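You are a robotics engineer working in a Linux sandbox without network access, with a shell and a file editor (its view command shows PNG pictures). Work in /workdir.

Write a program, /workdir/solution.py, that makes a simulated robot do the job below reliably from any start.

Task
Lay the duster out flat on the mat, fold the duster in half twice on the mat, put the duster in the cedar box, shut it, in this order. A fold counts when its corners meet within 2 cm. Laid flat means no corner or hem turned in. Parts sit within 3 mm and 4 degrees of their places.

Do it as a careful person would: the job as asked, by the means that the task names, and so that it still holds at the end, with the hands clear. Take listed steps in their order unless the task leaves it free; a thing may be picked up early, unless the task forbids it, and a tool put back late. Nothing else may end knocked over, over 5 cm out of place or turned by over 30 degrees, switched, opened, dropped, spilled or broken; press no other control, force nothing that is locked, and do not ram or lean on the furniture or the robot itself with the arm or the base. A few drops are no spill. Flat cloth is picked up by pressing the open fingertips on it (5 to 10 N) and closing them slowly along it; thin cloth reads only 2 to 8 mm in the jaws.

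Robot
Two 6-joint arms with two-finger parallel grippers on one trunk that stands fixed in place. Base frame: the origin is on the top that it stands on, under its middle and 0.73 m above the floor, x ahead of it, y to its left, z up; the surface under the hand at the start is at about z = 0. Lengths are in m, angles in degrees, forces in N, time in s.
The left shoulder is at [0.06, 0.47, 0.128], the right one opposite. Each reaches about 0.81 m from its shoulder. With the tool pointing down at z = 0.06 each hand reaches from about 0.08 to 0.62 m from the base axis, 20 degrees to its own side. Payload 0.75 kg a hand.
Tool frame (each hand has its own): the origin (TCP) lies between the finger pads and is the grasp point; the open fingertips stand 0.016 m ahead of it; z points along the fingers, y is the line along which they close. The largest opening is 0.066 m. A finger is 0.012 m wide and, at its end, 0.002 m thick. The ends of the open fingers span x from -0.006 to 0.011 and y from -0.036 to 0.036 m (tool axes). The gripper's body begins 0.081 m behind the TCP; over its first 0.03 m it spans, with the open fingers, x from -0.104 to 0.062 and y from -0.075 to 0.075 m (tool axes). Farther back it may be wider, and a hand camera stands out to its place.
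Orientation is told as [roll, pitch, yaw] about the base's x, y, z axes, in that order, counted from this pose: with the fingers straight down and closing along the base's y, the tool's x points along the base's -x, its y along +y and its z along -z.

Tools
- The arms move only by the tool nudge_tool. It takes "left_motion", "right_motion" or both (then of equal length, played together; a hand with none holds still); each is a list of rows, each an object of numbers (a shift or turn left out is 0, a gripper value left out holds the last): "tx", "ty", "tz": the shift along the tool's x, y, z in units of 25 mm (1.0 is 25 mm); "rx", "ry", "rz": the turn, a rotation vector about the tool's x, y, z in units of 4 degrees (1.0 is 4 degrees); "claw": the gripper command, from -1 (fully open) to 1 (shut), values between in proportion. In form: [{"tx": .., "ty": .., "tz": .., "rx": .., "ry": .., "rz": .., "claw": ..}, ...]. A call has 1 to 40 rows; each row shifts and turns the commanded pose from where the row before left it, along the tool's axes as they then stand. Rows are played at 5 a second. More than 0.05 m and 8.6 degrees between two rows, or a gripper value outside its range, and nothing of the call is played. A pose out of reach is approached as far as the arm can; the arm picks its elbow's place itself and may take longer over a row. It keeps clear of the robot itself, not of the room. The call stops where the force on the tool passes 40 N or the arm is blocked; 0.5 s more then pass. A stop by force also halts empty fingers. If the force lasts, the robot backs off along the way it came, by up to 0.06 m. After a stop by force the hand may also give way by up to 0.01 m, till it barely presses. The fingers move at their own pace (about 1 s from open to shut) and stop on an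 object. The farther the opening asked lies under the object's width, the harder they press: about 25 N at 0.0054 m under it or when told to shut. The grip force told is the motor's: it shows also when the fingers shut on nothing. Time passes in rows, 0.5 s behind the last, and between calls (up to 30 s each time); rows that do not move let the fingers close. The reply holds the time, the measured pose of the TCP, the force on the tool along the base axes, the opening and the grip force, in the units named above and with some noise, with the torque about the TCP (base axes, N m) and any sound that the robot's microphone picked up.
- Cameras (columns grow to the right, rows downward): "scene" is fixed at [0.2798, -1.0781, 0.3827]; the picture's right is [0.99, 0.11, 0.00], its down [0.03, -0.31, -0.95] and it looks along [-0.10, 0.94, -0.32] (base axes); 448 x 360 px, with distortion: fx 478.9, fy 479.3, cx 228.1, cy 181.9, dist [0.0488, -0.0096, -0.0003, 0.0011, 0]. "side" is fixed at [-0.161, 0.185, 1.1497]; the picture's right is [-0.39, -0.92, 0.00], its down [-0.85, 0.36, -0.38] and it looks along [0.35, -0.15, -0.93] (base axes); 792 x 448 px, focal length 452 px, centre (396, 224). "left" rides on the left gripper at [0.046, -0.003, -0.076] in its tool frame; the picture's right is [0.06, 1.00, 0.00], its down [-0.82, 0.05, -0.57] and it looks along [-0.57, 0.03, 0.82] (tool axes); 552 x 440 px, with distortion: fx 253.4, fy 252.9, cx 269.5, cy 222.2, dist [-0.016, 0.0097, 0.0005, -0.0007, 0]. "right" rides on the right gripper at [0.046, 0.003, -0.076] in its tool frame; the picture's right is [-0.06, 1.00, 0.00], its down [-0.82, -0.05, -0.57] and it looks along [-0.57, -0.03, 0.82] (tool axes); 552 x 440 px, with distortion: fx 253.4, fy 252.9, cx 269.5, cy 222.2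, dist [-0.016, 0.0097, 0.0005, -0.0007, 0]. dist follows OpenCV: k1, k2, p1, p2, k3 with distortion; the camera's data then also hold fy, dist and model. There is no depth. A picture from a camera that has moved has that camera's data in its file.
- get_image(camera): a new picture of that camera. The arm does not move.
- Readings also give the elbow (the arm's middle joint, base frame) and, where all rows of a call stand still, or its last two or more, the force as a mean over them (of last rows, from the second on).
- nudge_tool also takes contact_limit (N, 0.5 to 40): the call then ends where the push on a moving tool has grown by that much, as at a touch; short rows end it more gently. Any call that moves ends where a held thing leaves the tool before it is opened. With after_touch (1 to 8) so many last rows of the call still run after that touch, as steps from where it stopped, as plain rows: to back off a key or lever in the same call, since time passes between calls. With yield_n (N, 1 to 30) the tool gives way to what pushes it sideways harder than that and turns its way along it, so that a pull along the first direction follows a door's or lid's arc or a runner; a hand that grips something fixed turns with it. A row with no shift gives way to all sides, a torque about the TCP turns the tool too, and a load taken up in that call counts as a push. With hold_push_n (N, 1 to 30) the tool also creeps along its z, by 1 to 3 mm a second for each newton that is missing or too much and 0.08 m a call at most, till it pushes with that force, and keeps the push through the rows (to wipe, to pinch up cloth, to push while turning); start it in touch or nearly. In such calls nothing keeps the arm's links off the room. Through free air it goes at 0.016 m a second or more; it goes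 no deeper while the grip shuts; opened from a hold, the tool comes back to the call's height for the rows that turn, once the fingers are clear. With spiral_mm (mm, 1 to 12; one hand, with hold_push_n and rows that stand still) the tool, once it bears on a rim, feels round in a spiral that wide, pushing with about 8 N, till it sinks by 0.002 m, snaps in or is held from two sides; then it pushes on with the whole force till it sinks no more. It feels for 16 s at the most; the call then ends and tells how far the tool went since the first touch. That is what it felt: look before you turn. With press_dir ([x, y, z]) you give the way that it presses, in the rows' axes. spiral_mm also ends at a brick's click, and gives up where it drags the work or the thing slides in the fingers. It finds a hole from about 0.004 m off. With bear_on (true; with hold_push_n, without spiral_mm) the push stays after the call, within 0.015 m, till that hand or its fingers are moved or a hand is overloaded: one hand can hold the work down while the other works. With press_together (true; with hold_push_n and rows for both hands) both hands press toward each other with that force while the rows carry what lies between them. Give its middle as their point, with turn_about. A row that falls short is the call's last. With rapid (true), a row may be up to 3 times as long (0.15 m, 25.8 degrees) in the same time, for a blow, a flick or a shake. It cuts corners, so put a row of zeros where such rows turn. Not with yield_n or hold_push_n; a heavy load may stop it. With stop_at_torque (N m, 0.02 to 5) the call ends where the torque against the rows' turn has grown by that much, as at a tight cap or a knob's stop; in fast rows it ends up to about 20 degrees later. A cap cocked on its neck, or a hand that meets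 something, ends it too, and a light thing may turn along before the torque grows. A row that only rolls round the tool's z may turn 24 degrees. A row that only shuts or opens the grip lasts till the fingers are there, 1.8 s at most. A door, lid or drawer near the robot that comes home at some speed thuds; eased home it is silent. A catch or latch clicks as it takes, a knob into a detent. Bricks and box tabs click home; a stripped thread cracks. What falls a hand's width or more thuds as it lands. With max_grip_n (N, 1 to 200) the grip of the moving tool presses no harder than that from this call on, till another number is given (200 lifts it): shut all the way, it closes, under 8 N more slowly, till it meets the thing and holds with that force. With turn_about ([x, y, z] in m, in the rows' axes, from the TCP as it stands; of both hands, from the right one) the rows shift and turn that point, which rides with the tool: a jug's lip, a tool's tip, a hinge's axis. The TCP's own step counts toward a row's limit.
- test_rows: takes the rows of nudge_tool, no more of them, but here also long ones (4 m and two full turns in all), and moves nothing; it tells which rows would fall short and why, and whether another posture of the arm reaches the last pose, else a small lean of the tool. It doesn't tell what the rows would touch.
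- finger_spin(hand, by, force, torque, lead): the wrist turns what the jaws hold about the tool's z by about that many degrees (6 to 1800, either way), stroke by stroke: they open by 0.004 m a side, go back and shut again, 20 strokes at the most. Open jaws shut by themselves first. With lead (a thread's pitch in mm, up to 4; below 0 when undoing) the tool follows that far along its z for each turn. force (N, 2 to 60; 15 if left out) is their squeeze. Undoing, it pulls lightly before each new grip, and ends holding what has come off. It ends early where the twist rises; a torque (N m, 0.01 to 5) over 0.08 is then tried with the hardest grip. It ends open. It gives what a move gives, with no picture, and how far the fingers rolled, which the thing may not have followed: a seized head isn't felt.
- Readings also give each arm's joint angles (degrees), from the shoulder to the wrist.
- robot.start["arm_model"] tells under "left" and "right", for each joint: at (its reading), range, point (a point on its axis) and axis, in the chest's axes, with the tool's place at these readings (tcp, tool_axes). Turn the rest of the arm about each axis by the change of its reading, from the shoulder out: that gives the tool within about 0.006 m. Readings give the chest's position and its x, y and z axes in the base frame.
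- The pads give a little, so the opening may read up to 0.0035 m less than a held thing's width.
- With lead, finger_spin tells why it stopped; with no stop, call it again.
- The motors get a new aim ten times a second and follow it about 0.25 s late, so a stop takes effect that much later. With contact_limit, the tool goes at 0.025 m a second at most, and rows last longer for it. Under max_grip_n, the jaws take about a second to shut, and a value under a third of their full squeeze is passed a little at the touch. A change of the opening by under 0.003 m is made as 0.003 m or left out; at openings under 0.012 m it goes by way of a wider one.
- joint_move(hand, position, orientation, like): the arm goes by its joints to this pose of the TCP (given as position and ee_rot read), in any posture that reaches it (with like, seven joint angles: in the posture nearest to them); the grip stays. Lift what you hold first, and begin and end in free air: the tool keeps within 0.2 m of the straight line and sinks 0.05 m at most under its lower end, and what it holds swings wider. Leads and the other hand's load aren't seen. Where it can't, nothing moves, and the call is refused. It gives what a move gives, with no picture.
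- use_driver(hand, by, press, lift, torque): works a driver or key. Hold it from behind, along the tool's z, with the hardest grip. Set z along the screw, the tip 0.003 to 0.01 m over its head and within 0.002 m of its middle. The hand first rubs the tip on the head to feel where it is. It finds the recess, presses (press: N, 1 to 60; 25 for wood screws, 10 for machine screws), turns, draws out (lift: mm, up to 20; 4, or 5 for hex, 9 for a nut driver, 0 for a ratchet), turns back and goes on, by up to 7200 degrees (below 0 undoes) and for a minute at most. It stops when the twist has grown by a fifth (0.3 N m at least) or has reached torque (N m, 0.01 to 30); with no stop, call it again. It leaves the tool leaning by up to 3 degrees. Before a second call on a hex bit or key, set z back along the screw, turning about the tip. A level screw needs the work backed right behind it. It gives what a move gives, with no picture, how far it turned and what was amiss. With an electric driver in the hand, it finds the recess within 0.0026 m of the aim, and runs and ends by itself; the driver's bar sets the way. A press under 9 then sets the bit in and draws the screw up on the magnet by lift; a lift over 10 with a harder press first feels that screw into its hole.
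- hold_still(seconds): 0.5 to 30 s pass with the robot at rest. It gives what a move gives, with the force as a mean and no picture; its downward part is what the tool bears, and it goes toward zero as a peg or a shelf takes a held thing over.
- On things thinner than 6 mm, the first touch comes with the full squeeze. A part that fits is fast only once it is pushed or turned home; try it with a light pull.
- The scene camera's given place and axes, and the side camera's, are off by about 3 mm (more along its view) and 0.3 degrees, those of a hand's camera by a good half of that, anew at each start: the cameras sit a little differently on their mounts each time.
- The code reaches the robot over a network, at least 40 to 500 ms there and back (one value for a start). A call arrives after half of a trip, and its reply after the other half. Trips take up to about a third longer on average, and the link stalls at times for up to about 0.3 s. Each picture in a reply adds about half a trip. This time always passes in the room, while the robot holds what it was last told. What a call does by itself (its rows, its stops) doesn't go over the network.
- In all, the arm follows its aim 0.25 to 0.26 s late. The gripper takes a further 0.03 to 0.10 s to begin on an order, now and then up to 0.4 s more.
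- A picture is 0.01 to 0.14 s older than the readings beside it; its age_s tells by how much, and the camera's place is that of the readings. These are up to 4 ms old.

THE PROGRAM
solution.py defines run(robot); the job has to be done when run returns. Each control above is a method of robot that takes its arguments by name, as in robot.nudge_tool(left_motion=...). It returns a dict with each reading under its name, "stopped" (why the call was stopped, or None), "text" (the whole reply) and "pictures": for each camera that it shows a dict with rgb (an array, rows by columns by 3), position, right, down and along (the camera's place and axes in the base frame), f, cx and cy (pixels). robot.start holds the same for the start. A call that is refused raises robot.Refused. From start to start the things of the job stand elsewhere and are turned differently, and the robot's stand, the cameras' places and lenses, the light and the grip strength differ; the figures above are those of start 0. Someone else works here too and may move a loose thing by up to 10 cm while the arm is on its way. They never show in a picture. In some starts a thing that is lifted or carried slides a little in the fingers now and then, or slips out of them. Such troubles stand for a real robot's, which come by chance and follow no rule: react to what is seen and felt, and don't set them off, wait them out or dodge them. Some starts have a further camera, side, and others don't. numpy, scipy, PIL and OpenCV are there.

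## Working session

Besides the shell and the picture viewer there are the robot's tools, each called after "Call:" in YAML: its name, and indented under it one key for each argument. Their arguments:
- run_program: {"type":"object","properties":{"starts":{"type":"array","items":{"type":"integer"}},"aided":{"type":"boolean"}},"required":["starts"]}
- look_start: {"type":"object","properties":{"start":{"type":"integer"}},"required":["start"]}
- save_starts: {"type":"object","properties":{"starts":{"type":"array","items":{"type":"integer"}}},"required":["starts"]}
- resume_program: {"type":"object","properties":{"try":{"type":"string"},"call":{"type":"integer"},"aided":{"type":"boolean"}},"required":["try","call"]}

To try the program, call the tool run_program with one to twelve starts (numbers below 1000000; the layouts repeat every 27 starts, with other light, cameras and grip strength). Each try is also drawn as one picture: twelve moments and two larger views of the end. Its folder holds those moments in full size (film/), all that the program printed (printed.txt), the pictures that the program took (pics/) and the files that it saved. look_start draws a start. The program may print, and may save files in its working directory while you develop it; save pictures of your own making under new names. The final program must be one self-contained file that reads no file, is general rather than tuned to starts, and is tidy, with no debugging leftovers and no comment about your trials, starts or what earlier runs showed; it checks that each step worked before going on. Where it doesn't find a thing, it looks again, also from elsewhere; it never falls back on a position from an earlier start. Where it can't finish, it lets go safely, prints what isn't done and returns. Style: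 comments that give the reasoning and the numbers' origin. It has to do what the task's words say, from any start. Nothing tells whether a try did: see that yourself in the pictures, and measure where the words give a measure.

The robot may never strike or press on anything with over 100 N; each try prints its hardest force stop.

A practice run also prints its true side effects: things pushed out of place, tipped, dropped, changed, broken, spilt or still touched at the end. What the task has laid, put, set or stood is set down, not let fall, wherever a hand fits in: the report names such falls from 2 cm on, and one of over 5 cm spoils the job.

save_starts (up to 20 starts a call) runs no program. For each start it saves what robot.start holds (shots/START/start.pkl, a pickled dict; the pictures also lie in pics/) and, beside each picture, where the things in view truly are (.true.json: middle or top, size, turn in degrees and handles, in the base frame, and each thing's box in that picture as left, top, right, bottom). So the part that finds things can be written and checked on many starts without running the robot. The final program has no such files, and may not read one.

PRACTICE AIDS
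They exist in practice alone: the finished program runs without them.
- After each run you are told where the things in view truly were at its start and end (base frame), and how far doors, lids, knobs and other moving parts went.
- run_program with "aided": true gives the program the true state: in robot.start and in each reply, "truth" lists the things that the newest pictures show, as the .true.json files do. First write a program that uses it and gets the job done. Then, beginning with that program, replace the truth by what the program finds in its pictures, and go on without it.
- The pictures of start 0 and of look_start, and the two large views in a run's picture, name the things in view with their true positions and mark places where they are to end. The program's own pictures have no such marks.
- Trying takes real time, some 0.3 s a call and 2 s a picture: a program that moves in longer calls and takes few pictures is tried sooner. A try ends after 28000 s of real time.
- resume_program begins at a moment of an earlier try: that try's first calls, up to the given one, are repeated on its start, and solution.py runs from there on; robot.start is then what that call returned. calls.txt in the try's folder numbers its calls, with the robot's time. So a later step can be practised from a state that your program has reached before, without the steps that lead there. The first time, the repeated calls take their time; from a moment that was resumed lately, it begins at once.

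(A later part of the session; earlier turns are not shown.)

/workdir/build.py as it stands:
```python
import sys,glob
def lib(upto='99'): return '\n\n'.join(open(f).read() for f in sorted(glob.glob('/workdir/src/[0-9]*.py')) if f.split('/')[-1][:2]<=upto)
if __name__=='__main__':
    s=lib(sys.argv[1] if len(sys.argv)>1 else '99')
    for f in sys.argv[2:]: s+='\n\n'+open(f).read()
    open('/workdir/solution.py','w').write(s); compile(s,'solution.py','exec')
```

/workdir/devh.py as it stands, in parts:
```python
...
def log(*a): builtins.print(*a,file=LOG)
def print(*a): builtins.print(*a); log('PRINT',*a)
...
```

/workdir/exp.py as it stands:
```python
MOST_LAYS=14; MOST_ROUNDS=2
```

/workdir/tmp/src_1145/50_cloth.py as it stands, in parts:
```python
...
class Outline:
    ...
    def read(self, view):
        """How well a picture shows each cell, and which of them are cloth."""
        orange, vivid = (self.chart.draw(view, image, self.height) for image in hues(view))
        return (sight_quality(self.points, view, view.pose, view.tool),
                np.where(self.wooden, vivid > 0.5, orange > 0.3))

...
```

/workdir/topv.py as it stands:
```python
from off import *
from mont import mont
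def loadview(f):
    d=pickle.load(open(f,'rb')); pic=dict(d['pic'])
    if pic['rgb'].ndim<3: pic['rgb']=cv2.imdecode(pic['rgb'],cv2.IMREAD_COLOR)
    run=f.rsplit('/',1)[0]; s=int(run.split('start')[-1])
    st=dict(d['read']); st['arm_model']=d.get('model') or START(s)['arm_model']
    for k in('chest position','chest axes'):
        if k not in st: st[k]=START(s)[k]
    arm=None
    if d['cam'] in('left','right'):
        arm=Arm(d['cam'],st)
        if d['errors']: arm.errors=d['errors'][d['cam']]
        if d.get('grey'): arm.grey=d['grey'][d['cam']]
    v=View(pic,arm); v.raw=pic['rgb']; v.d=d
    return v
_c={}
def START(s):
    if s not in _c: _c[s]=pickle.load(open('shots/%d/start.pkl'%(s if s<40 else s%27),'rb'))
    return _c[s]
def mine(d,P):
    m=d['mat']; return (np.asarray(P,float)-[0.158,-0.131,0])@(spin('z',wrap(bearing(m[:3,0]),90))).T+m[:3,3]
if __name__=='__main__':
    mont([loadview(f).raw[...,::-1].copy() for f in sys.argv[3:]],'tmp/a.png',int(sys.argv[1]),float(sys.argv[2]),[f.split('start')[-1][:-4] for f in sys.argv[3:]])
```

```bash
cd /workdir && cat devh.py && cat tmp/seq.py && cat sheet.py && python3 tmp/seq.py 091
```

```text
import os, pickle, builtins, time, traceback
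np.set_printoptions(precision=4,suppress=True,linewidth=200,legacy='1.25')
LOG=open('log.txt','a',buffering=1)
def log(*a): builtins.print(*a,file=LOG)
def print(*a): builtins.print(*a); log('PRINT',*a)
START=int(os.getcwd().split('start')[-1].split('_')[0])
mm=lambda x: np.round(np.asarray(x,float)*1000).astype(int).tolist()
class Spy:
    """wraps the robot: logs every call and keeps pictures"""
    def __init__(s,robot): s.r=robot; s.start=robot.start; s.Refused=robot.Refused; s.n=0; s.calls=0; s.truth={t['name']:t for t in robot.start.get('truth',[])}; s.last=robot.start; s.job=None; s.tag=''; s.outs=0; s.kind='start'; s.tests=0
    def __getattr__(s,name):
        def call(**kw):
            r=getattr(s.r,name)(**kw); s.calls+=1
            for t in r.get('truth',[]): s.truth[t['name']]=t
            if name=='get_image':
                s.n+=1; pic=dict(r['pictures'][kw['camera']]); pic['rgb']=cv2.imencode('.png',pic['rgb'])[1]; j=s.job
                pickle.dump(dict(cam=kw['camera'],pic=pic,read={k:v for k,v in s.last.items() if k not in('pictures','truth')},truth=dict(s.truth),tag=s.tag,model=s.start['arm_model'],
                    errors={a.name:a.errors for a in j.rig.arms} if j else None,grey={a.name:a.grey for a in j.rig.arms} if j else None,mat=j.scout.calibration.mat if j else None),open('look%03d.pkl'%s.n,'wb'))
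                log(' #%d look %d %s'%(s.calls,s.n,kw['camera']),s.tag)
            elif name=='test_rows':
                s.tests+=1
                if 'short' in r['text']: log(' #%d test'%s.calls,r['text'][:260].replace('\n',' | '))
            elif 'left_position' in r:
                s.last=r
                for h in('left','right'):
                    if h+'_motion' in kw or kw.get('hand')==h:
                        log(' #%d t%.1f'%(s.calls,r['t']),h[0],len(kw.get(h+'_motion',[])),r[h+'_position'],r[h+'_ee_rot'],'F',r.get(h+'_mean force',r[h+'_ft_force']),'w',r[h+'_width'],r[h+'_finger_force'],{k:v for k,v in kw.items() if 'motion' not in k} or '',('STOP '+r['stopped'][:110]) if r['stopped'] else '',[l[:150] for l in r['text'].split('\n') if 'short' in l or 'sound' in l or 'heard' in l] or '')
            return r
        return call
    def mine(s,P):
        m=s.job.scout.calibration.mat
        return (np.asarray(P,float)-[0.158,-0.131,0])@(spin('z',wrap(bearing(m[:3,0]),90))).T+m[:3,3]
    def corners(s): return s.mine(s.truth['duster']['own_corners']) if 'duster' in s.truth else None
    def now(s): return 't%.0f #%d'%(s.last.get('t',0),s.calls)
SPY=None
def patch(owner,name):
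    def deco(f):
        old=getattr(owner,name); setattr(owner,name,lambda *a,**k: f(old,*a,**k)); return f
    return deco
@patch(Outline,'add')
def _(old,o,view): o.__dict__.setdefault('looks',[]).append(SPY.n); return old(o,view)
@patch(Quad,'__init__')
def _(old,q,o):
    old(q,o); SPY.outs+=1; c=SPY.corners(); d=SPY.truth.get('duster',{})
    tr=''
    if c is not None: tr='true sides %s diag %s open %s top %s'%(mm([norm((c[i]-c[(i+1)%4])[:2]) for i in range(4)]),mm([norm((c[0]-c[2])[:2]),norm((c[1]-c[3])[:2])]),d['lies_open'],d['top_z'])+' z%s'%mm([c[np.linalg.norm(c[:,:2]-k,axis=1).argmin(),2] for k in q.corners])+(' GAPS %s %s'%(gaps(),mm(c)) if SPY.kind in('F1','F2','box') else '')
    log('QUAD',SPY.outs,SPY.kind,SPY.now(),'open %.2f'%o.openness,'mid',mm(q.middle),'sides',mm(q.sides),'diag',mm(q.diagonals),'blunt',mm(q.blunt),'tip',[int(o.angles(0.01)[(i+np.arange(-8,9))%len(o.rim)].min()) for i in np.linalg.norm(o.rim[:,None]-q.corners,axis=2).argmin(0)],'stray',mm(q.stray),tr)
    pickle.dump(dict(rim=o.rim,truth=c,tag=SPY.kind,looks=list(o.looks),open=o.openness,height=o.height,quad=q.corners,duster=d,call=SPY.calls),open('out%03d.pkl'%SPY.outs,'wb'))
def mark(pts):
    if not SPY.outs: return
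    f='out%03d.pkl'%SPY.outs; o=pickle.load(open(f,'rb')); o['marks']=pts; pickle.dump(o,open(f,'wb'))
@patch(Job,'next_move')
def _(old,job,q,*a):
    o=q.outline; log('HEMS',[(round(d,1),int(norm(o.rim[a]-o.rim[b])*1000),int(bearing(o.rim[b]-o.rim[a]))) for d,a,b in o.hems()[:4]])
    kind,plan=old(job,q,*a); SPY.kind=kind; return kind,plan
_ff=first_feasible
def first_feasible(rig,makers,wooden=None):
    t0=time.process_time(); n=[0]; k=SPY.tests
    def count():
        for m in makers: n[0]+=1; yield m
    p=_ff(rig,count(),wooden); log('PLAN',type(p).__name__,'tried',n[0],'tests',SPY.tests-k,'cpu %.1f'%(time.process_time()-t0),mm(getattr(p,'end',0)))
    if hasattr(p,'grips'): mark([g.spot for g in p.grips.values()])
    return p
@patch(Lay,'carry')
def _(old,p,rig,*a):
    ok=old(p,rig,*a); log('ACT',SPY.kind,ok,mm([a.width*10 for a in p.grips]),SPY.now())
    if not ok: SPY.kind+='-x'
    return ok
@patch(Lay,'take')
def _(old,p,rig,*a):
    ok=old(p,rig,*a)
    if not ok: log('ACT',SPY.kind,'missed',mm([a.width*10 for a in p.grips]),SPY.now()); SPY.kind+='-m'
    return ok
@patch(Job,'make_move')
def _(old,job,*a):
    try: return old(job,*a)
    except Trouble as t: log('TROUBLE',t,SPY.now()); SPY.kind+='-t'; raise
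@patch(Wipe,'carry')
def _(old,p,rig): old(p,rig); log('ACT',SPY.kind,SPY.now())
@patch(Job,'fold')
def _(old,job,q,folds,*a): SPY.kind='F1' if folds is first_folds else 'F2'; log('STEP',SPY.kind,SPY.now()); return old(job,q,folds,*a)
@patch(Job,'stow')
def _(old,job,q): SPY.kind='box'; log('STEP stow',SPY.now()); return old(job,q)
@patch(Job,'shut')
def _(old,job): log('STEP shut',SPY.now()); return old(job)
@patch(Stow,'take')
def _(old,p,rig):
    mark([p.nip[1]]); ok=old(p,rig); shot('left','bite'); log('ACT bite',ok,rig.left.width,mm(rig.left.tip),gaps() if SPY.corners() is not None else '',SPY.now()); return ok
@patch(Shut,'take')
def _(old,p,rig):
    h=old(p,rig); log('ACT knob',h is not None,p.arm.width,SPY.now()); return h
@patch(Scout,'find')
def _(old,s,name,*a):
    f=old(s,name,*a); t=SPY.truth.get('cedar '+name); log('FOUND',name,np.round(f[0]*1000,1),np.round(f[1:],4),(np.round(SPY.mine(t['centre'])*1000,1),t['yaw'],t['tilt']) if t else '',SPY.now()); return f
@patch(Scout,'calibrate')
def _(old,s):
    old(s); c=s.calibration; log('CAL',[c.count(a) for a in s.rig.arms],mm(c.mat[:2,3]),round(bearing(c.mat[:3,0]),1),[a.grey for a in s.rig.arms],SPY.now())
    pickle.dump(({a.name:a.errors for a in s.rig.arms},c.mat,SPY.start['arm_model'],{a.name:a.grey for a in s.rig.arms}),open('/workdir/tmp/cal%d.pkl'%START,'wb'))
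@patch(Job,'__init__')
def _(old,job,robot): old(job,robot); SPY.job=job
def TP(x,y,z,yaw,lean=0): return tip_pose(vec(x,y,z),attitude(yaw,lean))
def rejob(boot='cal'):
    errors,mat,model,*grey=pickle.load(open('/workdir/tmp/%s%d.pkl'%(boot,START),'rb'))
    st=dict(SPY.start)
    if 'left_position' not in st: st.update(SPY.hold_still(seconds=0.5))
    st['arm_model']=model; SPY.start=st; SPY.last=st; job=Job(SPY); job.scout.calibration.mat=mat
    for a in job.rig.arms: a.errors=errors[a.name]; a.grey=grey[0][a.name] if grey else None; a.view.pose=a.camera_pose(a.view.angles,a.view.told); a.view.tool=a.pose
    return job
def shot(cam='scene',tag=''):
    SPY.tag=tag; SPY.get_image(camera=cam); SPY.tag=''
_run=run
def main(): _run(SPY)
def run(robot):
    global SPY
    SPY=Spy(robot)
    try: main()
    except Exception: log('CRASH',traceback.format_exc())
    log('END',SPY.now())
_pinch=pinch
def pinch(rig,grips,bite,push):
    fold=SPY.kind=='F1'; c0=SPY.corners()
    ok=_pinch(rig,grips,bite,push)
    if fold and c0 is not None:
        SPY.tag='pinched'; rig.look(rig.right); SPY.tag=''
        c=SPY.corners(); o=np.argsort(c0[:,0]+0.1*c0[:,1])
        log('PINCHED',[(mm((a.tip-vec(g.spot,0))*10),round(np.degrees(np.arcsin(a.pose[2,1])),1)) for a,g in grips.items()],[(a.width,SPY.last[a.name+'_finger_force']) for a in grips],'spots',mm([g.spot for g in grips.values()]),'corners',mm(c0[o,:2]),'moved',mm((c-c0)[o,:2]))
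    return ok
@patch(Rig,'follow')
def _(old,rig,stages,**k):
    r=old(rig,stages,**k)
    if SPY.kind=='F1' and holding(rig.arms) and SPY.corners() is not None:
        shot(tag='held'); c=SPY.corners(); log('HELD',mm([a.tip for a in rig.arms]),[a.width for a in rig.arms],mm(c))
    return r

def gaps():
    c=SPY.corners(); return c is not None and mm([norm(c[i]-c[j]) for i,j in ((0,1),(1,2),(2,3),(3,0),(0,2),(1,3))])

def pairs():
    c=SPY.corners(); return mm(c) if c is not None else None
@patch(TurnOver,'take')
def _(old,p,rig):
    ok=old(p,rig); shot('right','scooped'); log('ACT scoop',ok,[a.width for a in rig.arms],'tips',mm([a.tip for a in rig.arms]),'plan',mm([p.starts[a] for a in rig.arms]),pairs(),SPY.now()); return ok
@patch(TurnOver,'corner_shift')
def _(old,p,view):
    r=old(p,view); log('ACT shift',mm(r),'target',mm(p.target),'tip',mm(SPY.job.rig.right.tip),pairs()); return r
@patch(TurnOver,'carry')
def _(old,p,rig):
    ok=old(p,rig); log('ACT turned',ok,SPY.now()); return ok
_mv=Rig.move
def _move(rig,ways,speed=0.18,*a,**k):
    r=_mv(rig,ways,speed,*a,**k)
    if SPY.kind=='F2' and speed==0.035 and LEGS: shot('right','leg'); log('LEG',mm(rig.left.tip),mm(rig.right.tip),pairs())
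    return r
Rig.move=_move; LEGS=True
@patch(Brush,'carry')
def _(old,p,rig): old(p,rig); log('ACT',SPY.kind,SPY.now())

_scoop=scoop
def scoop(rig,arm,*a):
    ok=_scoop(rig,arm,*a)
    if SPY.kind=='box': log('ACT nip',ok,arm.width)
    return ok
import sys,re,glob
for d in sorted(glob.glob('/workdir/runs/%s_start*'%sys.argv[1]),key=lambda d:int(d.split('start')[-1])):
    out=[]
    for l in open(d+'/log.txt'):
        if l.startswith('QUAD'):
            w=l.split(); m=re.search(r'open ([\d.]+)',l); b=re.search(r'blunt (\[.*?\])',l); g=re.search(r'GAPS (\[.*?\])',l)
            o=float(m.group(1)); s='%s:%s %.2f'%(w[1],w[2],o)
            if o>0.9: s+=' b%d'%max(eval(b.group(1)))
            if g: gg=eval(g.group(1)); s+=' G%s'%(sorted(gg)[:2] if w[2]=='F1' else max(gg))
            out.append(s)
        elif l.startswith(('PRINT','CRASH','TROUBLE')): out.append('!'+l.strip()[:60])
        elif l.startswith('END'): out.append(l.strip())
    print(d.split('/')[-1],' | '.join(out)); print()
# sheet.py RUN cols size start... : one row (or more) per start
from outv import *
run,cols,size=sys.argv[1],int(sys.argv[2]),float(sys.argv[3]); ims=[];labs=[]
ds=sorted(glob.glob('runs/%s_start*'%run),key=lambda d:int(d.split('start')[-1]))
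for d in ds:
    if sys.argv[4:] and d.split('start')[-1] not in sys.argv[4:]: continue
    r=[outim(f,size,1590//cols) for f in sorted(glob.glob(d+'/out*.pkl'))]
    ims+=[x[0] for x in r]; labs+=[x[1] for x in r]
    while len(ims)%cols: ims.append(ims[-1]*0); labs.append('')
mont(ims,'tmp/a.png',cols,1,labs)
091_start48 1:start 0.40 | 2:corner 0.47 | 3:ends-m 0.47 | 4:ends 0.45 | 5:hem 0.62 | 6:hem-x 0.24 | 7:corner 0.33 | 8:ends-m 0.30 | 9:ends-m 0.27 | 10:corner 0.24 | 11:corner 0.29 | 12:ends-m 0.31 | 13:corner 0.33 | 14:ends 0.45 | 15:corner-m 0.50 | !PRINT Gave up: the duster will not lie flat.  Not done: lay  | END t726 #367

091_start49 1:start 0.31 | 2:corner 0.28 | 3:ends 0.59 | 4:hem 0.77 | 5:hem 1.01 b8 | 6:hem 1.01 b7 | 7:F1 0.50 G[8, 30] | 8:F2 0.27 G23 | !PRINT Starting over: the fold's corners do not meet. | 9:F2 0.27 G23 | 10:corner 0.29 | 11:ends-m 0.30 | 12:ends 0.28 | 13:corner 0.24 | 14:ends 0.32 | 15:corner 0.32 | 16:ends 0.32 | 17:corner 0.39 | 18:ends 0.40 | 19:corner 0.41 | !PRINT Gave up: the duster will not lie flat.  Not done: lay  | END t932 #494

091_start50 1:start 0.37 | 2:corner 0.44 | 3:ends 0.51 | 4:hem 0.51 | 5:ends 0.40 | 6:corner 0.31 | 7:ends 0.50 | 8:hem 0.71 | 9:hem 0.79 | 10:hem 0.99 b6 | 11:hem 1.00 b6 | 12:F1 0.51 G[11, 22] | 13:F2 0.26 G26 | 14:box 0.25 G30 | !PRINT Done: the duster is folded twice and lies in the shut  | END t802 #448

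091_start51 1:start 0.31 | 2:corner 0.46 | 3:ends 0.56 | 4:hem 1.02 b7 | 5:hem 1.03 b6 | 6:F1 0.53 G[5, 11] | 7:F2 0.26 G13 | 8:box 0.22 G11 | !PRINT Starting over: the duster came unfolded in the box. | 9:box 0.24 G11 | 10:fetch 0.36 | 11:corner 0.43 | 12:ends 0.45 | 13:corner 0.45 | 14:ends-m 0.44 | 15:ends 0.43 | 16:corner 0.44 | 17:ends 0.48 | 18:hem 0.85 | 19:hem 0.83 | 20:hem 0.76 | !PRINT Gave up: the duster will not lie flat.  Not done: lay  | END t978 #497

091_start52 1:start 0.35 | 2:corner 0.40 | 3:ends 0.58 | 4:hem 1.01 b4 | 5:hem 1.02 b5 | 6:F1 0.52 G[5, 14] | 7:F2 0.26 G15 | 8:box 0.26 G18 | !PRINT Done: the duster is folded twice and lies in the shut  | END t394 #232

091_start53 1:start 0.37 | 2:corner 0.61 | 3:ends 0.55 | 4:hem 1.03 b17 | 5:brush 1.04 b15 | 6:hem 1.00 b22 | 7:brush 0.96 b14 | 8:flip 0.83 | 9:hem 0.99 b6 | 10:hem 1.00 b7 | 11:F1 0.52 G[8, 15] | 12:F2 0.26 G15 | 13:box 0.26 G14 | !PRINT Done: the duster is folded twice and lies in the shut  | END t630 #386

091_start54 1:start 0.38 | 2:corner 0.41 | 3:ends 0.37 | 4:corner 0.47 | 5:ends 0.55 | 6:hem 1.01 b5 | 7:hem 1.01 b10 | 8:brush 1.01 b10 | 9:hem-m 0.97 b10 | 10:hem 1.03 b15 | 11:brush 1.02 b6 | 12:slide 1.03 b5 | 13:hem 0.98 b9 | 14:brush 1.01 b7 | 15:hem 1.03 b4 | 16:hem 1.03 b5 | 17:F1 0.52 G[9, 10] | 18:F2 0.26 G18 | 19:box 0.25 G15 | !PRINT Done: the duster is folded twice and lies in the shut  | END t769 #483

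091_start55 1:start 0.30 | 2:corner 0.37 | 3:ends 0.42 | 4:corner-m 0.43 | 5:corner-m 0.45 | 6:corner 0.38 | 7:corner 0.26 | 8:corner 0.27 | 9:ends 0.40 | 10:corner 0.35 | 11:ends 0.46 | 12:hem 0.70 | 13:hem 0.72 | 14:hem 0.98 b23 | 15:brush 1.00 b23 | !PRINT Gave up: the duster will not lie flat.  Not done: lay  | END t675 #371

091_start56 1:start 0.37 | 2:corner 0.43 | 3:ends 0.48 | 4:hem 1.00 b17 | 5:brush 1.02 b19 | 6:hem 1.03 b16 | 7:brush 1.04 b15 | 8:flip 0.86 | 9:hem 0.89 | 10:hem 1.01 b11 | 11:brush 1.02 b8 | 12:brush 1.02 b9 | 13:F1 0.51 G[4, 16] | 14:F2 0.26 G20 | 15:box 0.25 G17 | !PRINT Done: the duster is folded twice and lies in the shut  | END t711 #429

091_start57 1:start 0.37 | 2:corner 0.51 | 3:ends 0.53 | 4:hem 0.90 | 5:hem 1.03 b4 | 6:slide 1.03 b4 | 7:slide 1.03 b5 | 8:F1 0.52 G[13, 13] | 9:F2 0.30 G70 | !PRINT Starting over: the fold's corners do not meet. | 10:F2 0.31 G70 | 11:corner 0.23 | 12:ends 0.28 | 13:corner 0.37 | 14:ends 0.49 | 15:hem-m 0.48 | 16:hem 0.56 | 17:hem 0.95 b42 | 18:brush 0.96 b46 | 19:hem-x 0.89 | !PRINT Gave up: the duster will not lie flat.  Not done: lay  | END t925 #474

091_start58 1:start 0.36 | 2:corner 0.35 | 3:ends 0.56 | 4:hem 1.01 b9 | 5:brush 1.01 b8 | 6:brush 1.01 b7 | 7:F1 0.52 G[3, 7] | 8:F2 0.24 G29 | 9:box 0.25 G28 | 10:box 0.25 G28 | 11:box 0.25 G28 | !PRINT Starting over: the folded duster was not carried to th | 12:box 0.25 G28 | 13:corner 0.40 | 14:corner 0.47 | 15:ends 0.51 | 16:hem 0.88 | 17:hem 1.00 b6 | 18:slide 1.02 b5 | 19:slide 1.02 b5 | 20:F1 0.53 G[2, 8] | 21:F2 0.26 G9 | 22:box 0.25 G10 | !PRINT Done: the duster is folded twice and lies in the shut  | END t904 #545

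091_start59 1:start 0.29 | 2:corner 0.54 | 3:ends 0.56 | 4:hem 1.01 b2 | 5:hem 1.01 b5 | 6:F1 0.52 G[11, 11] | 7:F2 0.27 G15 | 8:box 0.22 G15 | !PRINT Starting over: the duster came unfolded in the box. | 9:box 0.24 G15 | 10:fetch 0.29 | 11:corner 0.40 | 12:ends 0.32 | 13:corner 0.39 | 14:ends 0.49 | 15:corner 0.49 | 16:ends 0.53 | 17:hem 0.85 | 18:hem 1.01 b10 | 19:brush 0.97 b12 | 20:brush 0.97 b8 | !PRINT Gave up: the duster will not lie flat.  Not done: lay  | END t924 #486
```

```bash
cd /workdir && cat outv.py pick.py && grep -E "QUAD|look|STEP" runs/091_start50/log.txt | tail -32 | cut -c1-330
```

```text
from topv import *
def outim(f,size=0.46,px_=256):
    o=pickle.load(open(f,'rb')); run=f.rsplit('/',1)[0]; mid=(o['rim'].min(0)+o['rim'].max(0))/2; cell=size/px_; h=o['height']
    ch=Chart(mid,size,cell); P=np.dstack([ch.places,np.full(ch.places.shape[:2],h)]); Q=np.zeros(P.shape[:2]); im=np.zeros(P.shape,np.uint8)
    for n in o['looks']:
        v=loadview('%s/look%03d.pkl'%(run,n)); q=sight_quality(P,v,v.pose,v.tool); b=q>Q; Q[b]=q[b]; im[b]=np.nan_to_num(ch.draw(v,v.raw,h))[b][:,::-1]
    px=lambda p: tuple(int(x) for x in np.round((np.asarray(p)[:2]-ch.origin)/cell)[::-1])
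    for p in o['rim'][::4]:
        x,y=px(p)
        if 0<=x<im.shape[1] and 0<=y<im.shape[0]: im[y,x]=(255,255,255)
    if o['truth'] is not None:
        for i,c in enumerate(o['truth']): cv2.circle(im,px(c),3,(255,0,0),1); cv2.putText(im,str(i),(px(c)[0]+4,px(c)[1]),0,0.4,(255,0,0),1)
    for p in o.get('marks',[]): cv2.drawMarker(im,px(p),(0,0,0),cv2.MARKER_CROSS,8,1)
    return im,'%s/%d %s %.2f'%(run.split('start')[-1],int(f[-7:-4]),o['tag'],o['open']),o,px
if __name__=='__main__':
    cols=int(sys.argv[1]); r=[outim(f,float(sys.argv[2]),1590//cols) for f in sys.argv[3:]]; mont([x[0] for x in r],'tmp/a.png',cols,1,[x[1] for x in r])
import sys,glob,pickle,cv2,numpy as np
# pick.py RUN cols width start:n,n,n ...
run,cols,w=sys.argv[1],int(sys.argv[2]),int(sys.argv[3]); ims=[]
for a in sys.argv[4:]:
    s,ns=a.split(':')
    for n in ns.split(','):
        f='/workdir/runs/%s_start%s/look%03d.pkl'%(run,s,int(n))
        o=pickle.load(open(f,'rb')); im=cv2.resize(cv2.imdecode(o['pic']['rgb'],1)[...,::-1],(w,int(w*0.8)),interpolation=cv2.INTER_AREA).copy()
        cv2.putText(im,s+' '+n+' '+o['cam']+' '+o['tag'],(3,14),0,0.45,(0,255,255),1); ims.append(im)
ims+=[ims[0]*0]*(-len(ims)%cols)
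cv2.imwrite('/workdir/tmp/a.png',np.vstack([np.hstack(ims[i:i+cols]) for i in range(0,len(ims),cols)]))
 #308 look 33 right 
 #311 look 34 right 
 #314 look 35 right 
QUAD 11 hem t546 #314 open 1.00 mid [205, -135] sides [266, 273, 270, 262] diag [379, 379] blunt [2, 6, 6, 5] tip [99, 127, 103, 106] stray 6 true sides [260, 265, 273, 275] diag [383, 375] open 0.96 top 0.011 z[1, 1, 6, 4]
STEP F1 t546 #314
 #322 look 36 right pinched
 #331 look 37 right pinched
 #333 look 38 scene held
 #336 look 39 scene held
 #343 look 40 right 
 #346 look 41 right 
QUAD 12 F1 t612 #346 open 0.51 mid [217, -107] sides [273, 135, 266, 138] diag [303, 302] blunt [9, 4, 15, 4] tip [137, 117, 110, 105] stray 13 true sides [10, 267, 22, 269] diag [275, 261] open 0.5 top 0.019 z[6, 1, 1, 2] GAPS [11, 267, 22, 269, 275, 262] [[75, -165, 2], [83, -171, 6], [350, -177, 1], [344, -156, 1]]
STEP F2 t612 #346
 #365 look 42 right leg
 #367 look 43 right leg
 #369 look 44 right leg
 #371 look 45 right leg
 #373 look 46 right scooped
 #375 look 47 right 
 #387 look 48 right 
QUAD 13 F2 t686 #387 open 0.26 mid [165, -86] sides [133, 137, 135, 142] diag [198, 189] blunt [4, 4, 3, 6] tip [119, 126, 114, 126] stray 4 true sides [11, 6, 17, 26] diag [13, 15] open 0.25 top 0.028 z[11, 5, 5, 2] GAPS [11, 11, 18, 26, 16, 15] [[96, -151, 2], [105, -158, 2], [102, -163, 11], [119, -163, 5]]
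STEP stow t686 #387
 #391 look 49 left 
 #394 look 50 left 
 #411 look 51 left bite
 #418 look 52 left 
QUAD 14 box t750 #418 open 0.25 mid [292, 213] sides [140, 132, 121, 140] diag [185, 191] blunt [4, 4, 1, 3] tip [111, 113, 115, 99] stray 3 true sides [8, 4, 21, 30] diag [10, 21] open 0.26 top 0.041 z[28, 20, 20, 21] GAPS [8, 9, 22, 30, 12, 21] [[217, 154, 21], [224, 150, 20], [223, 146, 28], [243, 140, 20]]
STEP shut t750 #418
 #421 look 53 left 
 #424 look 54 left 
 #428 look 55 left 
 #447 look 56 left 
```

```bash
cd /workdir && python3 build.py 99 devh.py exp.py >/dev/null; f=""; for s in 49:8 50:13 51:7 52:7 53:12 54:18 56:14 57:9 58:8 58:21 59:7; do f="$f runs/091_start${s%:*}/out$(printf %03d ${s#*:}).pkl"; done; python3 outv.py 4 0.22 $f
```

```text
(no output)
```

View /workdir/tmp/a.png

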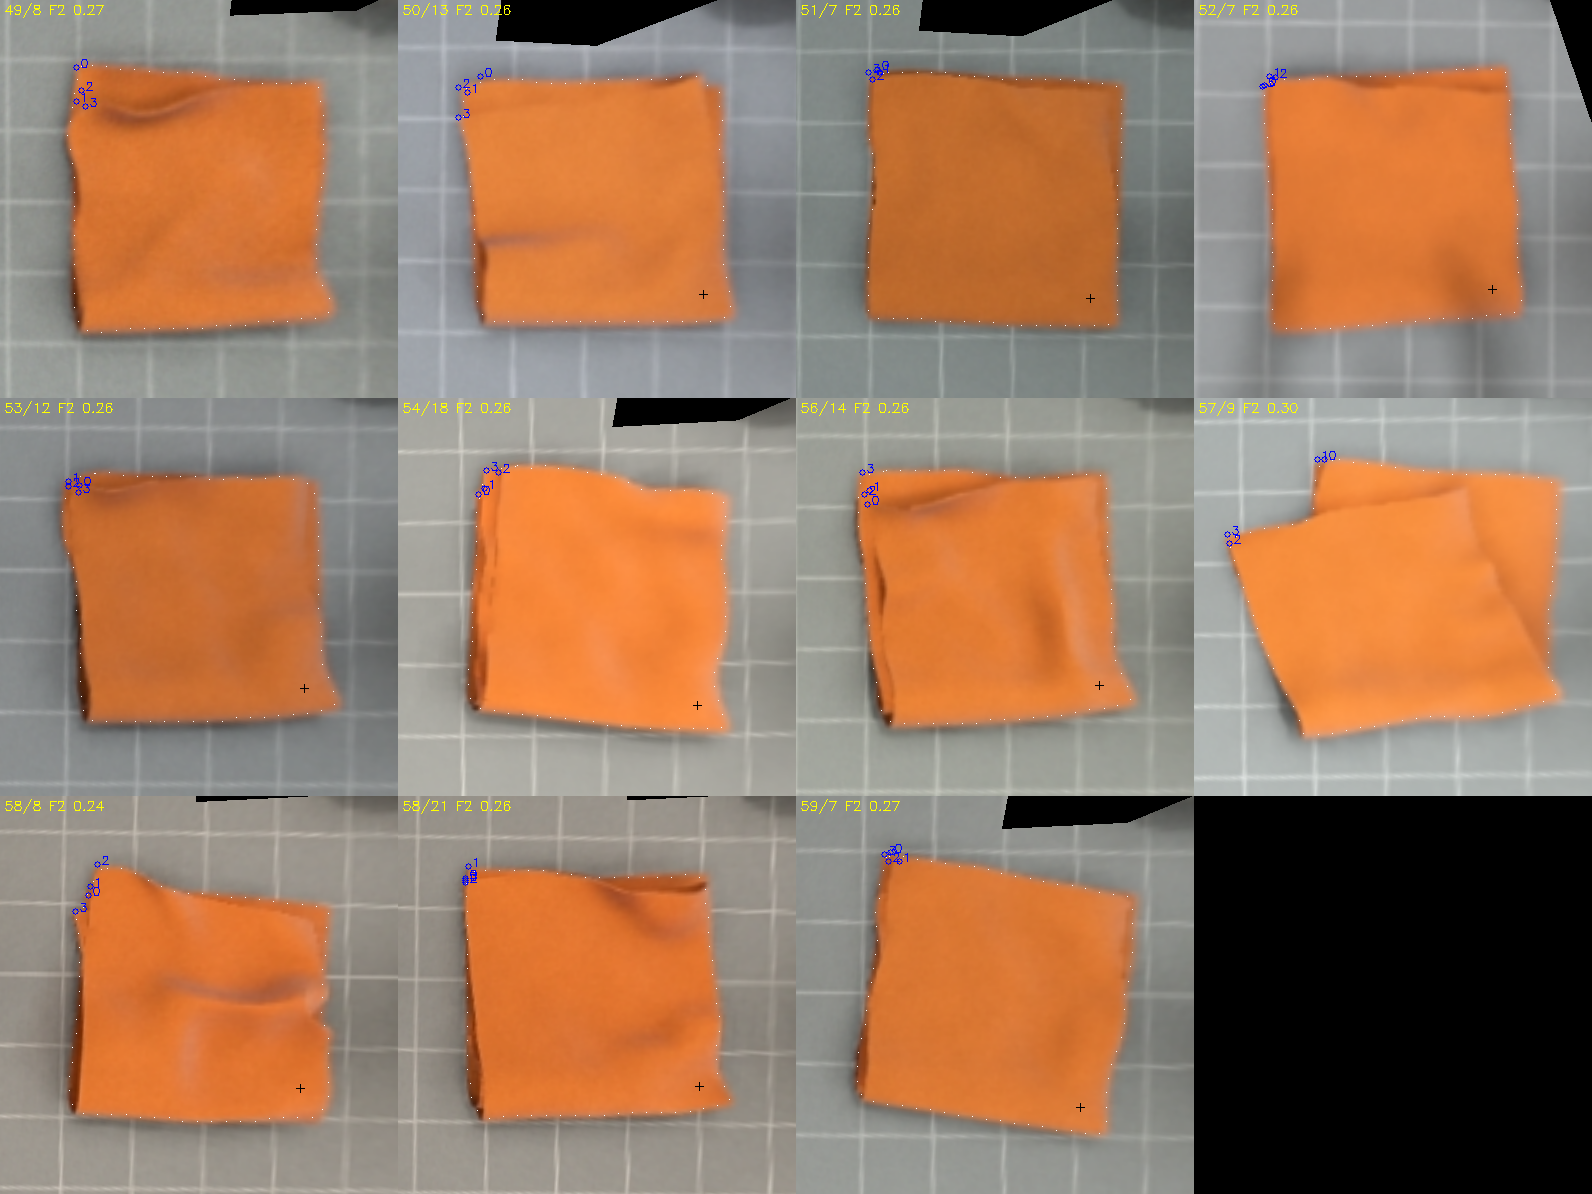

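```bash
cd /workdir && cat > tmp/f1.py <<'E'
import sys,re,glob,numpy as np
for run in sys.argv[1:]:
  for d in sorted(glob.glob('/workdir/runs/%s_start*'%run),key=lambda d:int(d.split('start')[-1])):
    try: L=open(d+'/log.txt').read().split('\n')
    except: continue
    npin=0; pin=''; flat=''
    for l in L:
        if l.startswith('STEP F1'): npin=0
        if l.startswith('PINCHED'): npin+=1; pin=l
        if l.startswith('QUAD') and ' F1 ' not in l[:14]: flat=re.search(r'mid.*?diag \[.*?\]',l).group(0)
        if l.startswith('QUAD') and ' F1 ' in l[:14] and 'GAPS' in l:
            c=np.array(eval(re.search(r'(\[\[.*\]\])',l).group(1)))
            o=np.argsort(c[:,0]); out=[]
            for p in (o[:2],o[2:]):
                p=sorted(p,key=lambda i:c[i,2]); out.append((c[p[1]]-c[p[0]]).tolist())
            print(run,d.split('start')[-1],'n',npin,'near',out[0],'far',out[1],re.search(r'sides \[.*?\]',l).group(0),re.search(r'blunt \[.*?\]',l).group(0),re.search(r'stray \d+',l).group(0))
            if '-v' in sys.argv: print('    ',flat); print('    ',pin[:400])
E
python3 tmp/f1.py 080 081 082 083 084 085 086 087 088 089 090 091; python3 tmp/f1.py 091 -v
```

```text
084 37 n 1 near [8, -3, 9] far [3, -5, 1] sides [272, 135, 281, 135] blunt [2, 6, 1, 3] stray 4
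084 39 n 1 near [3, -2, 10] far [1, -5, 1] sides [269, 138, 277, 135] blunt [5, 3, 2, 1] stray 3
084 42 n 1 near [0, -6, 2] far [-1, -6, 8] sides [273, 136, 272, 136] blunt [4, 1, 1, 12] stray 15
084 43 n 1 near [1, -2, 2] far [-6, -8, 9] sides [267, 142, 277, 139] blunt [3, 5, 2, 3] stray 3
084 44 n 1 near [-9, 1, 2] far [-6, -3, 8] sides [274, 138, 271, 137] blunt [4, 4, 3, 1] stray 3
084 45 n 1 near [2, -2, 2] far [1, -9, 2] sides [265, 136, 277, 135] blunt [2, 1, 1, 2] stray 3
084 46 n 1 near [4, -4, 0] far [0, -4, 3] sides [269, 135, 276, 136] blunt [3, 4, 4, 4] stray 3
084 47 n 1 near [-6, -1, 1] far [-10, -4, 3] sides [272, 138, 276, 134] blunt [3, 5, 1, 2] stray 3
085 43 n 0 near [1, -2, 2] far [-6, -8, 9] sides [268, 137, 275, 137] blunt [4, 4, 2, 4] stray 3
091 49 n 2 near [2, -2, 7] far [23, -20, 0] sides [263, 137, 267, 136] blunt [4, 4, 10, 2] stray 8
091 50 n 2 near [8, -6, 4] far [6, -21, 0] sides [273, 135, 266, 138] blunt [9, 4, 15, 4] stray 13
091 51 n 1 near [-4, -1, 2] far [0, -8, 7] sides [272, 138, 273, 139] blunt [6, 5, 3, 4] stray 5
091 52 n 1 near [-5, 1, 1] far [-9, -10, 2] sides [273, 135, 273, 136] blunt [4, 9, 1, 6] stray 7
091 53 n 2 near [-7, 0, 3] far [-11, -2, 10] sides [274, 137, 267, 137] blunt [4, 8, 1, 3] stray 5
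091 54 n 1 near [3, -6, 8] far [1, -9, 2] sides [264, 140, 279, 136] blunt [2, 1, 1, 3] stray 2
091 56 n 1 near [3, -2, 1] far [-7, -4, 14] sides [266, 138, 273, 135] blunt [4, 8, 3, 2] stray 5
091 57 n 2 near [-1, 5, 12] far [-9, -1, 10] sides [267, 139, 274, 137] blunt [2, 3, 7, 3] stray 6
091 58 n 1 near [-2, -2, 2] far [1, -5, 5] sides [269, 135, 274, 136] blunt [3, 3, 4, 4] stray 3
091 58 n 1 near [-1, 0, 2] far [0, -4, 7] sides [267, 138, 280, 138] blunt [2, 2, 2, 3] stray 2
091 59 n 2 near [-7, -8, 2] far [-7, -6, 5] sides [275, 139, 266, 135] blunt [4, 6, 0, 1] stray 4
091 49 n 2 near [2, -2, 7] far [23, -20, 0] sides [263, 137, 267, 136] blunt [4, 4, 10, 2] stray 8
     mid [206, -148] sides [271, 267, 270, 271] diag [387, 377]
     PINCHED [([-5, -25, 25], 0.2)] [(0.003, 5.1)] spots [[214, -36]] corners [[80, -284], [78, -18], [308, -298], [348, -32]] moved [[-1, 3], [22, 8], [0, 0], [-15, 7]]
091 50 n 2 near [8, -6, 4] far [6, -21, 0] sides [273, 135, 266, 138] blunt [9, 4, 15, 4] stray 13
     mid [205, -135] sides [266, 273, 270, 262] diag [379, 379]
     PINCHED [([-17, -44, 29], 0.2)] [(0.0022, 25.5)] spots [[208, -23]] corners [[89, -283], [73, -13], [317, -277], [337, -6]] moved [[-4, 4], [18, 7], [1, 0], [-13, 4]]
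091 51 n 1 near [-4, -1, 2] far [0, -8, 7] sides [272, 138, 273, 139] blunt [6, 5, 3, 4] stray 5
     mid [210, -148] sides [269, 268, 276, 276] diag [379, 391]
     PINCHED [([8, -51, 20], -0.2), ([2, 20, 41], -0.2)] [(0.0027, 5.7), (0.004, 4.1)] spots [[214, -34], [207, -262]] corners [[68, -278], [75, -5], [340, -285], [349, -20]] moved [[21, -2], [22, -1], [-18, -4], [-16, 3]]
091 52 n 1 near [-5, 1, 1] far [-9, -10, 2] sides [273, 135, 273, 136] blunt [4, 9, 1, 6] stray 7
     mid [199, -147] sides [269, 269, 272, 271] diag [378, 386]
     PINCHED [([-23, -27, 37], 0.4), ([5, 32, 24], -0.2)] [(0.0028, 6.3), (0.003, 7.0)] spots [[202, -34], [196, -260]] corners [[59, -278], [63, -7], [329, -291], [335, -19]] moved [[22, -4], [18, -1], [-16, 0], [-20, 3]]
091 53 n 2 near [-7, 0, 3] far [-11, -2, 10] sides [274, 137, 267, 137] blunt [4, 8, 1, 3] stray 5
     mid [203, -153] sides [273, 267, 262, 271] diag [370, 388]
     PINCHED [([-41, -34, 39], 0.2)] [(0.0034, 4.4)] spots [[210, -41]] corners [[85, -285], [74, -19], [313, -311], [340, -37]] moved [[-1, 0], [14, 5], [1, 5], [-21, 8]]
091 54 n 1 near [3, -6, 8] far [1, -9, 2] sides [264, 140, 279, 136] blunt [2, 1, 1, 3] stray 2
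     mid [207, -139] sides [271, 269, 273, 274] diag [390, 380]
     PINCHED [([15, -29, 48], 0.1), ([22, 22, 36], -0.4)] [(0.0024, 22.6), (0.0024, 23.1)] spots [[212, -25], [201, -253]] corners [[64, -272], [74, 2], [338, -276], [345, -9]] moved [[19, -1], [21, 1], [-19, -4], [-17, 2]]
091 56 n 1 near [3, -2, 1] far [-7, -4, 14] sides [266, 138, 273, 135] blunt [4, 8, 3, 2] stray 5
     mid [210, -169] sides [268, 271, 275, 272] diag [385, 382]
     PINCHED [([16, -12, 44], -0.1), ([19, 23, 30], -0.2)] [(0.0032, 2.3), (0.0047, 3.4)] spots [[208, -55], [211, -283]] corners [[84, -303], [71, -41], [345, -303], [345, -32]] moved [[19, 2], [20, 4], [-16, -3], [-19, 2]]
091 57 n 2 near [-1, 5, 12] far [-9, -1, 10] sides [267, 139, 274, 137] blunt [2, 3, 7, 3] stray 6
     mid [208, -85] sides [271, 266, 278, 272] diag [378, 390]
     PINCHED [([1, -9, 32], 0.2)] [(0.0031, 4.5)] spots [[208, 27]] corners [[89, -229], [71, 44], [321, -234], [344, 40]] moved [[-4, 4], [18, 6], [0, 4], [-18, 6]]
091 58 n 1 near [-2, -2, 2] far [1, -5, 5] sides [269, 135, 274, 136] blunt [3, 3, 4, 4] stray 3
     mid [206, -151] sides [269, 270, 271, 271] diag [376, 388]
     PINCHED [([-27, -21, 38], 0.1), ([-5, 21, 32], -0.1)] [(0.0027, 6.6), (0.0029, 9.8)] spots [[211, -38], [202, -264]] corners [[65, -281], [72, -10], [334, -291], [346, -26]] moved [[20, -4], [17, 0], [-18, 1], [-20, 5]]
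091 58 n 1 near [-1, 0, 2] far [0, -4, 7] sides [267, 138, 280, 138] blunt [2, 2, 2, 3] stray 2
     mid [218, -143] sides [268, 269, 274, 274] diag [378, 389]
     PINCHED [([5, -34, 38], 0.0), ([13, 22, 33], -0.3)] [(0.0027, 11.0), (0.0029, 6.4)] spots [[218, -29], [217, -257]] corners [[81, -275], [84, -2], [353, -280], [358, -11]] moved [[21, -3], [20, 0], [-16, -2], [-20, 3]]
091 59 n 2 near [-7, -8, 2] far [-7, -6, 5] sides [275, 139, 266, 135] blunt [4, 6, 0, 1] stray 4
     mid [207, -148] sides [275, 266, 267, 270] diag [374, 388]
     PINCHED [([-22, -21, 34], 0.0)] [(0.0024, 30.7)] spots [[208, -36]] corners [[84, -291], [70, -20], [316, -305], [345, -33]] moved [[0, 0], [17, 7], [2, 5], [-20, 8]]
```

```bash
cd /workdir && cat > tmp/f2.py <<'E'
import sys,re,glob,numpy as np
I=lambda x: np.round(x).astype(int).tolist()
for run in [a for a in sys.argv[1:] if a[0]!='-']:
  for d in sorted(glob.glob('/workdir/runs/%s_start*'%run),key=lambda d:int(d.split('start')[-1])):
    try: L=open(d+'/log.txt').read().split('\n')
    except: continue
    c1=None
    for l in L:
        if l.startswith('QUAD') and ' F1 ' in l[:14] and 'GAPS' in l:
            c1=np.array(eval(re.search(r'(\[\[.*\]\])',l).group(1))); o=np.argsort(c1[:,0]); N,F=o[:2],o[2:]
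            N=sorted(N,key=lambda i:c1[i,2]); F=sorted(F,key=lambda i:c1[i,2])
        if c1 is None: continue
        if l.startswith('ACT scoop'): cs=np.array(eval(re.findall(r'(\[\[.*?\]\])',l)[-1])); tips=np.array(eval(re.findall(r'(\[\[.*?\]\])',l)[0]))
        if l.startswith('ACT shift'):
            sh,tg,tip=[np.array(eval(x)) for x in re.findall(r'(\[[-\d, ]+\])',l)[:3]]; cl=np.array(eval(re.search(r'(\[\[.*\]\])',l).group(1)))
        if l.startswith('QUAD') and ' F2 ' in l[:14] and 'GAPS' in l:
            c=np.array(eval(re.search(r'(\[\[.*\]\])',l).group(1))); g=eval(re.search(r'GAPS (\[.*?\])',l).group(1))
            m=lambda c,k: c[k,:2].mean(0)
            print(run,d.split('start')[-1],'G',max(g),'shift',I(sh),'seen-true',I(tg+sh-m(cl,N)),'N moves',I(m(c,N)-m(cl,N)),'hold',I(m(cs,F)-tips[1,:2]),'F-seen',I(m(c,F)-tg-sh),'| F-N',I(m(c,F)-m(c,N)),'a',I(c1[N[1]]-c1[N[0]])[:2],I(c[N[1]]-c[N[0]]),'b',I(c1[F[1]]-c1[F[0]])[:2],I(cs[F[1]]-cs[F[0]])[:2],I(c[F[1]]-c[F[0]]))
            c1=None
E
python3 tmp/f2.py 084 085 091
```

```text
Traceback (most recent call last):
  File "/workdir/tmp/f2.py", line 19, in <module>
    print(run,d.split('start')[-1],'G',max(g),'shift',I(sh),'seen-true',I(tg+sh-m(cl,N)),'N moves',I(m(c,N)-m(cl,N)),'hold',I(m(cs,F)-tips[1,:2]),'F-seen',I(m(c,F)-tg-sh),'| F-N',I(m(c,F)-m(c,N)),'a',I(c1[N[1]]-c1[N[0]])[:2],I(c[N[1]]-c[N[0]]),'b',I(c1[F[1]]-c1[F[0]])[:2],I(cs[F[1]]-cs[F[0]])[:2],I(c[F[1]]-c[F[0]]))
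                                                        ^^
NameError: name 'sh' is not defined
```

```bash
cd /workdir && python3 tmp/f2.py 091; python3 tmp/f2.py 085; grep -E "^(LEG|ACT|QUAD|STEP)" runs/091_start57/log.txt | sed -n '/STEP F2/,/QUAD 10/p' | cut -c1-300
```

```text
091 49 G 23 shift [-4, 6] seen-true [-2, 1] N moves [-8, 4] hold [6, -32] F-seen [-11, 4] | F-N [-5, 1] a [2, -2] [6, -3, 4] b [23, -20] [13, -15] [-22, -5, 1]
091 50 G 26 shift [-11, 24] seen-true [-7, 6] N moves [-16, 2] hold [-12, -41] F-seen [2, -13] | F-N [10, -8] a [8, -6] [9, -7, 0] b [6, -21] [-1, -10] [-17, 0, 6]
091 51 G 13 shift [-3, 10] seen-true [-2, 3] N moves [-12, 6] hold [9, -27] F-seen [-7, -2] | F-N [3, -4] a [-4, -1] [-2, -1, 2] b [0, -8] [0, 0] [-4, -2, -11]
091 52 G 15 shift [4, 8] seen-true [-2, 2] N moves [-4, -2] hold [16, -30] F-seen [-8, 2] | F-N [-5, 5] a [-5, 1] [-1, 1, 1] b [-9, -10] [-4, -3] [-1, -3, -6]
091 53 G 15 shift [3, 11] seen-true [-2, 2] N moves [4, 6] hold [-3, -32] F-seen [4, -2] | F-N [-2, -6] a [-7, 0] [-4, 0, 2] b [-11, -2] [14, 1] [-3, 0, -13]
091 54 G 18 shift [-9, 20] seen-true [0, 1] N moves [-2, 2] hold [10, -28] F-seen [-14, 8] | F-N [-11, 6] a [3, -6] [3, -3, 2] b [1, -9] [-3, -4] [-1, -7, -7]
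091 56 G 20 shift [-7, 5] seen-true [0, 0] N moves [-2, 2] hold [12, -22] F-seen [-3, 2] | F-N [-2, -1] a [3, -2] [2, -3, 1] b [-7, -4] [9, -11] [-18, -3, -8]
091 57 G 70 shift [0, 0] seen-true [15, -47] N moves [1, 7] hold [-4, -29] F-seen [30, 4] | F-N [44, -50] a [-1, 5] [0, 4, 7] b [-9, -1] [-9, 4] [-5, -1, -2]
091 58 G 29 shift [3, 15] seen-true [-4, 3] N moves [-4, 10] hold [7, -25] F-seen [-1, 6] | F-N [-2, -2] a [-2, -2] [5, -1, 1] b [1, -5] [-24, -12] [26, -13, 1]
091 58 G 9 shift [-6, 3] seen-true [-2, 1] N moves [-4, 0] hold [16, -31] F-seen [-8, 0] | F-N [-5, 1] a [-1, 0] [1, 0, 2] b [0, -4] [-2, -2] [-7, 2, -3]
091 59 G 15 shift [-8, 14] seen-true [0, -2] N moves [-13, 12] hold [14, -20] F-seen [-12, 10] | F-N [0, -4] a [-7, -8] [-5, -5, 2] b [-7, -6] [3, 1] [-4, -2, -11]
085 43 G 12 shift [-5, 22] seen-true [0, 2] N moves [-4, -5] hold [6, -21] F-seen [-2, -2] | F-N [2, 6] a [1, -2] [0, 0, 2] b [-6, -8] [-15, -22] [0, -7, -4]
STEP F2 t401 #214
LEG [289, -71, 30] [319, -78, 20] [[71, -166, 13], [71, -170, 1], [348, -175, 1], [339, -179, 8]]
LEG [289, -72, 30] [314, -76, 20] [[71, -166, 13], [72, -170, 1], [348, -172, 1], [339, -178, 8]]
LEG [289, -72, 31] [293, -151, 24] [[71, -165, 13], [72, -169, 1], [305, -204, 3], [301, -204, 12]]
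LEG [289, -72, 32] [296, -156, 24] [[71, -165, 13], [72, -169, 1], [307, -202, 8], [304, -201, 18]]
ACT scoop True [0.0019, 0.0025] tips [[289, -72, 32], [309, -166, 17]] plan [[288, -67], [312, -165]] [[71, -165, 13], [72, -169, 1], [310, -197, 18], [301, -193, 33]] t442 #239
ACT shift [0, 0] target [114, -181] tip [138, -151, 39] [[99, -132, 13], [99, -136, 1], [149, -182, 48], [141, -185, 37]]
ACT turned True t457 #246
QUAD 9 F2 t468 #253 open 0.30 mid [174, -83] sides [169, 138, 125, 203] diag [242, 200] blunt [54, 2, 2, 2] tip [110, 113, 101, 117] stray 36 true sides [4, 67, 5, 68] diag [70, 65] open 0.31 top 0.023 z[1, 3, 8, 8] GAPS [8, 67, 5, 68, 70, 65] [[100, -125, 8], [100, -129, 1], [147, -177, 3], [142, -
QUAD 10 F2 t471 #256 open 0.31 mid [174, -82] sides [168, 138, 126, 204] diag [242, 203] blunt [53, 3, 2, 2] tip [110, 113, 106, 115] stray 36 true sides [4, 67, 5, 68] diag [70, 65] open 0.31 top 0.023 z[1, 3, 8, 8] GAPS [8, 67, 5, 68, 70, 65] [[100, -125, 8], [100, -129, 1], [147, -177, 3], [142, 
```

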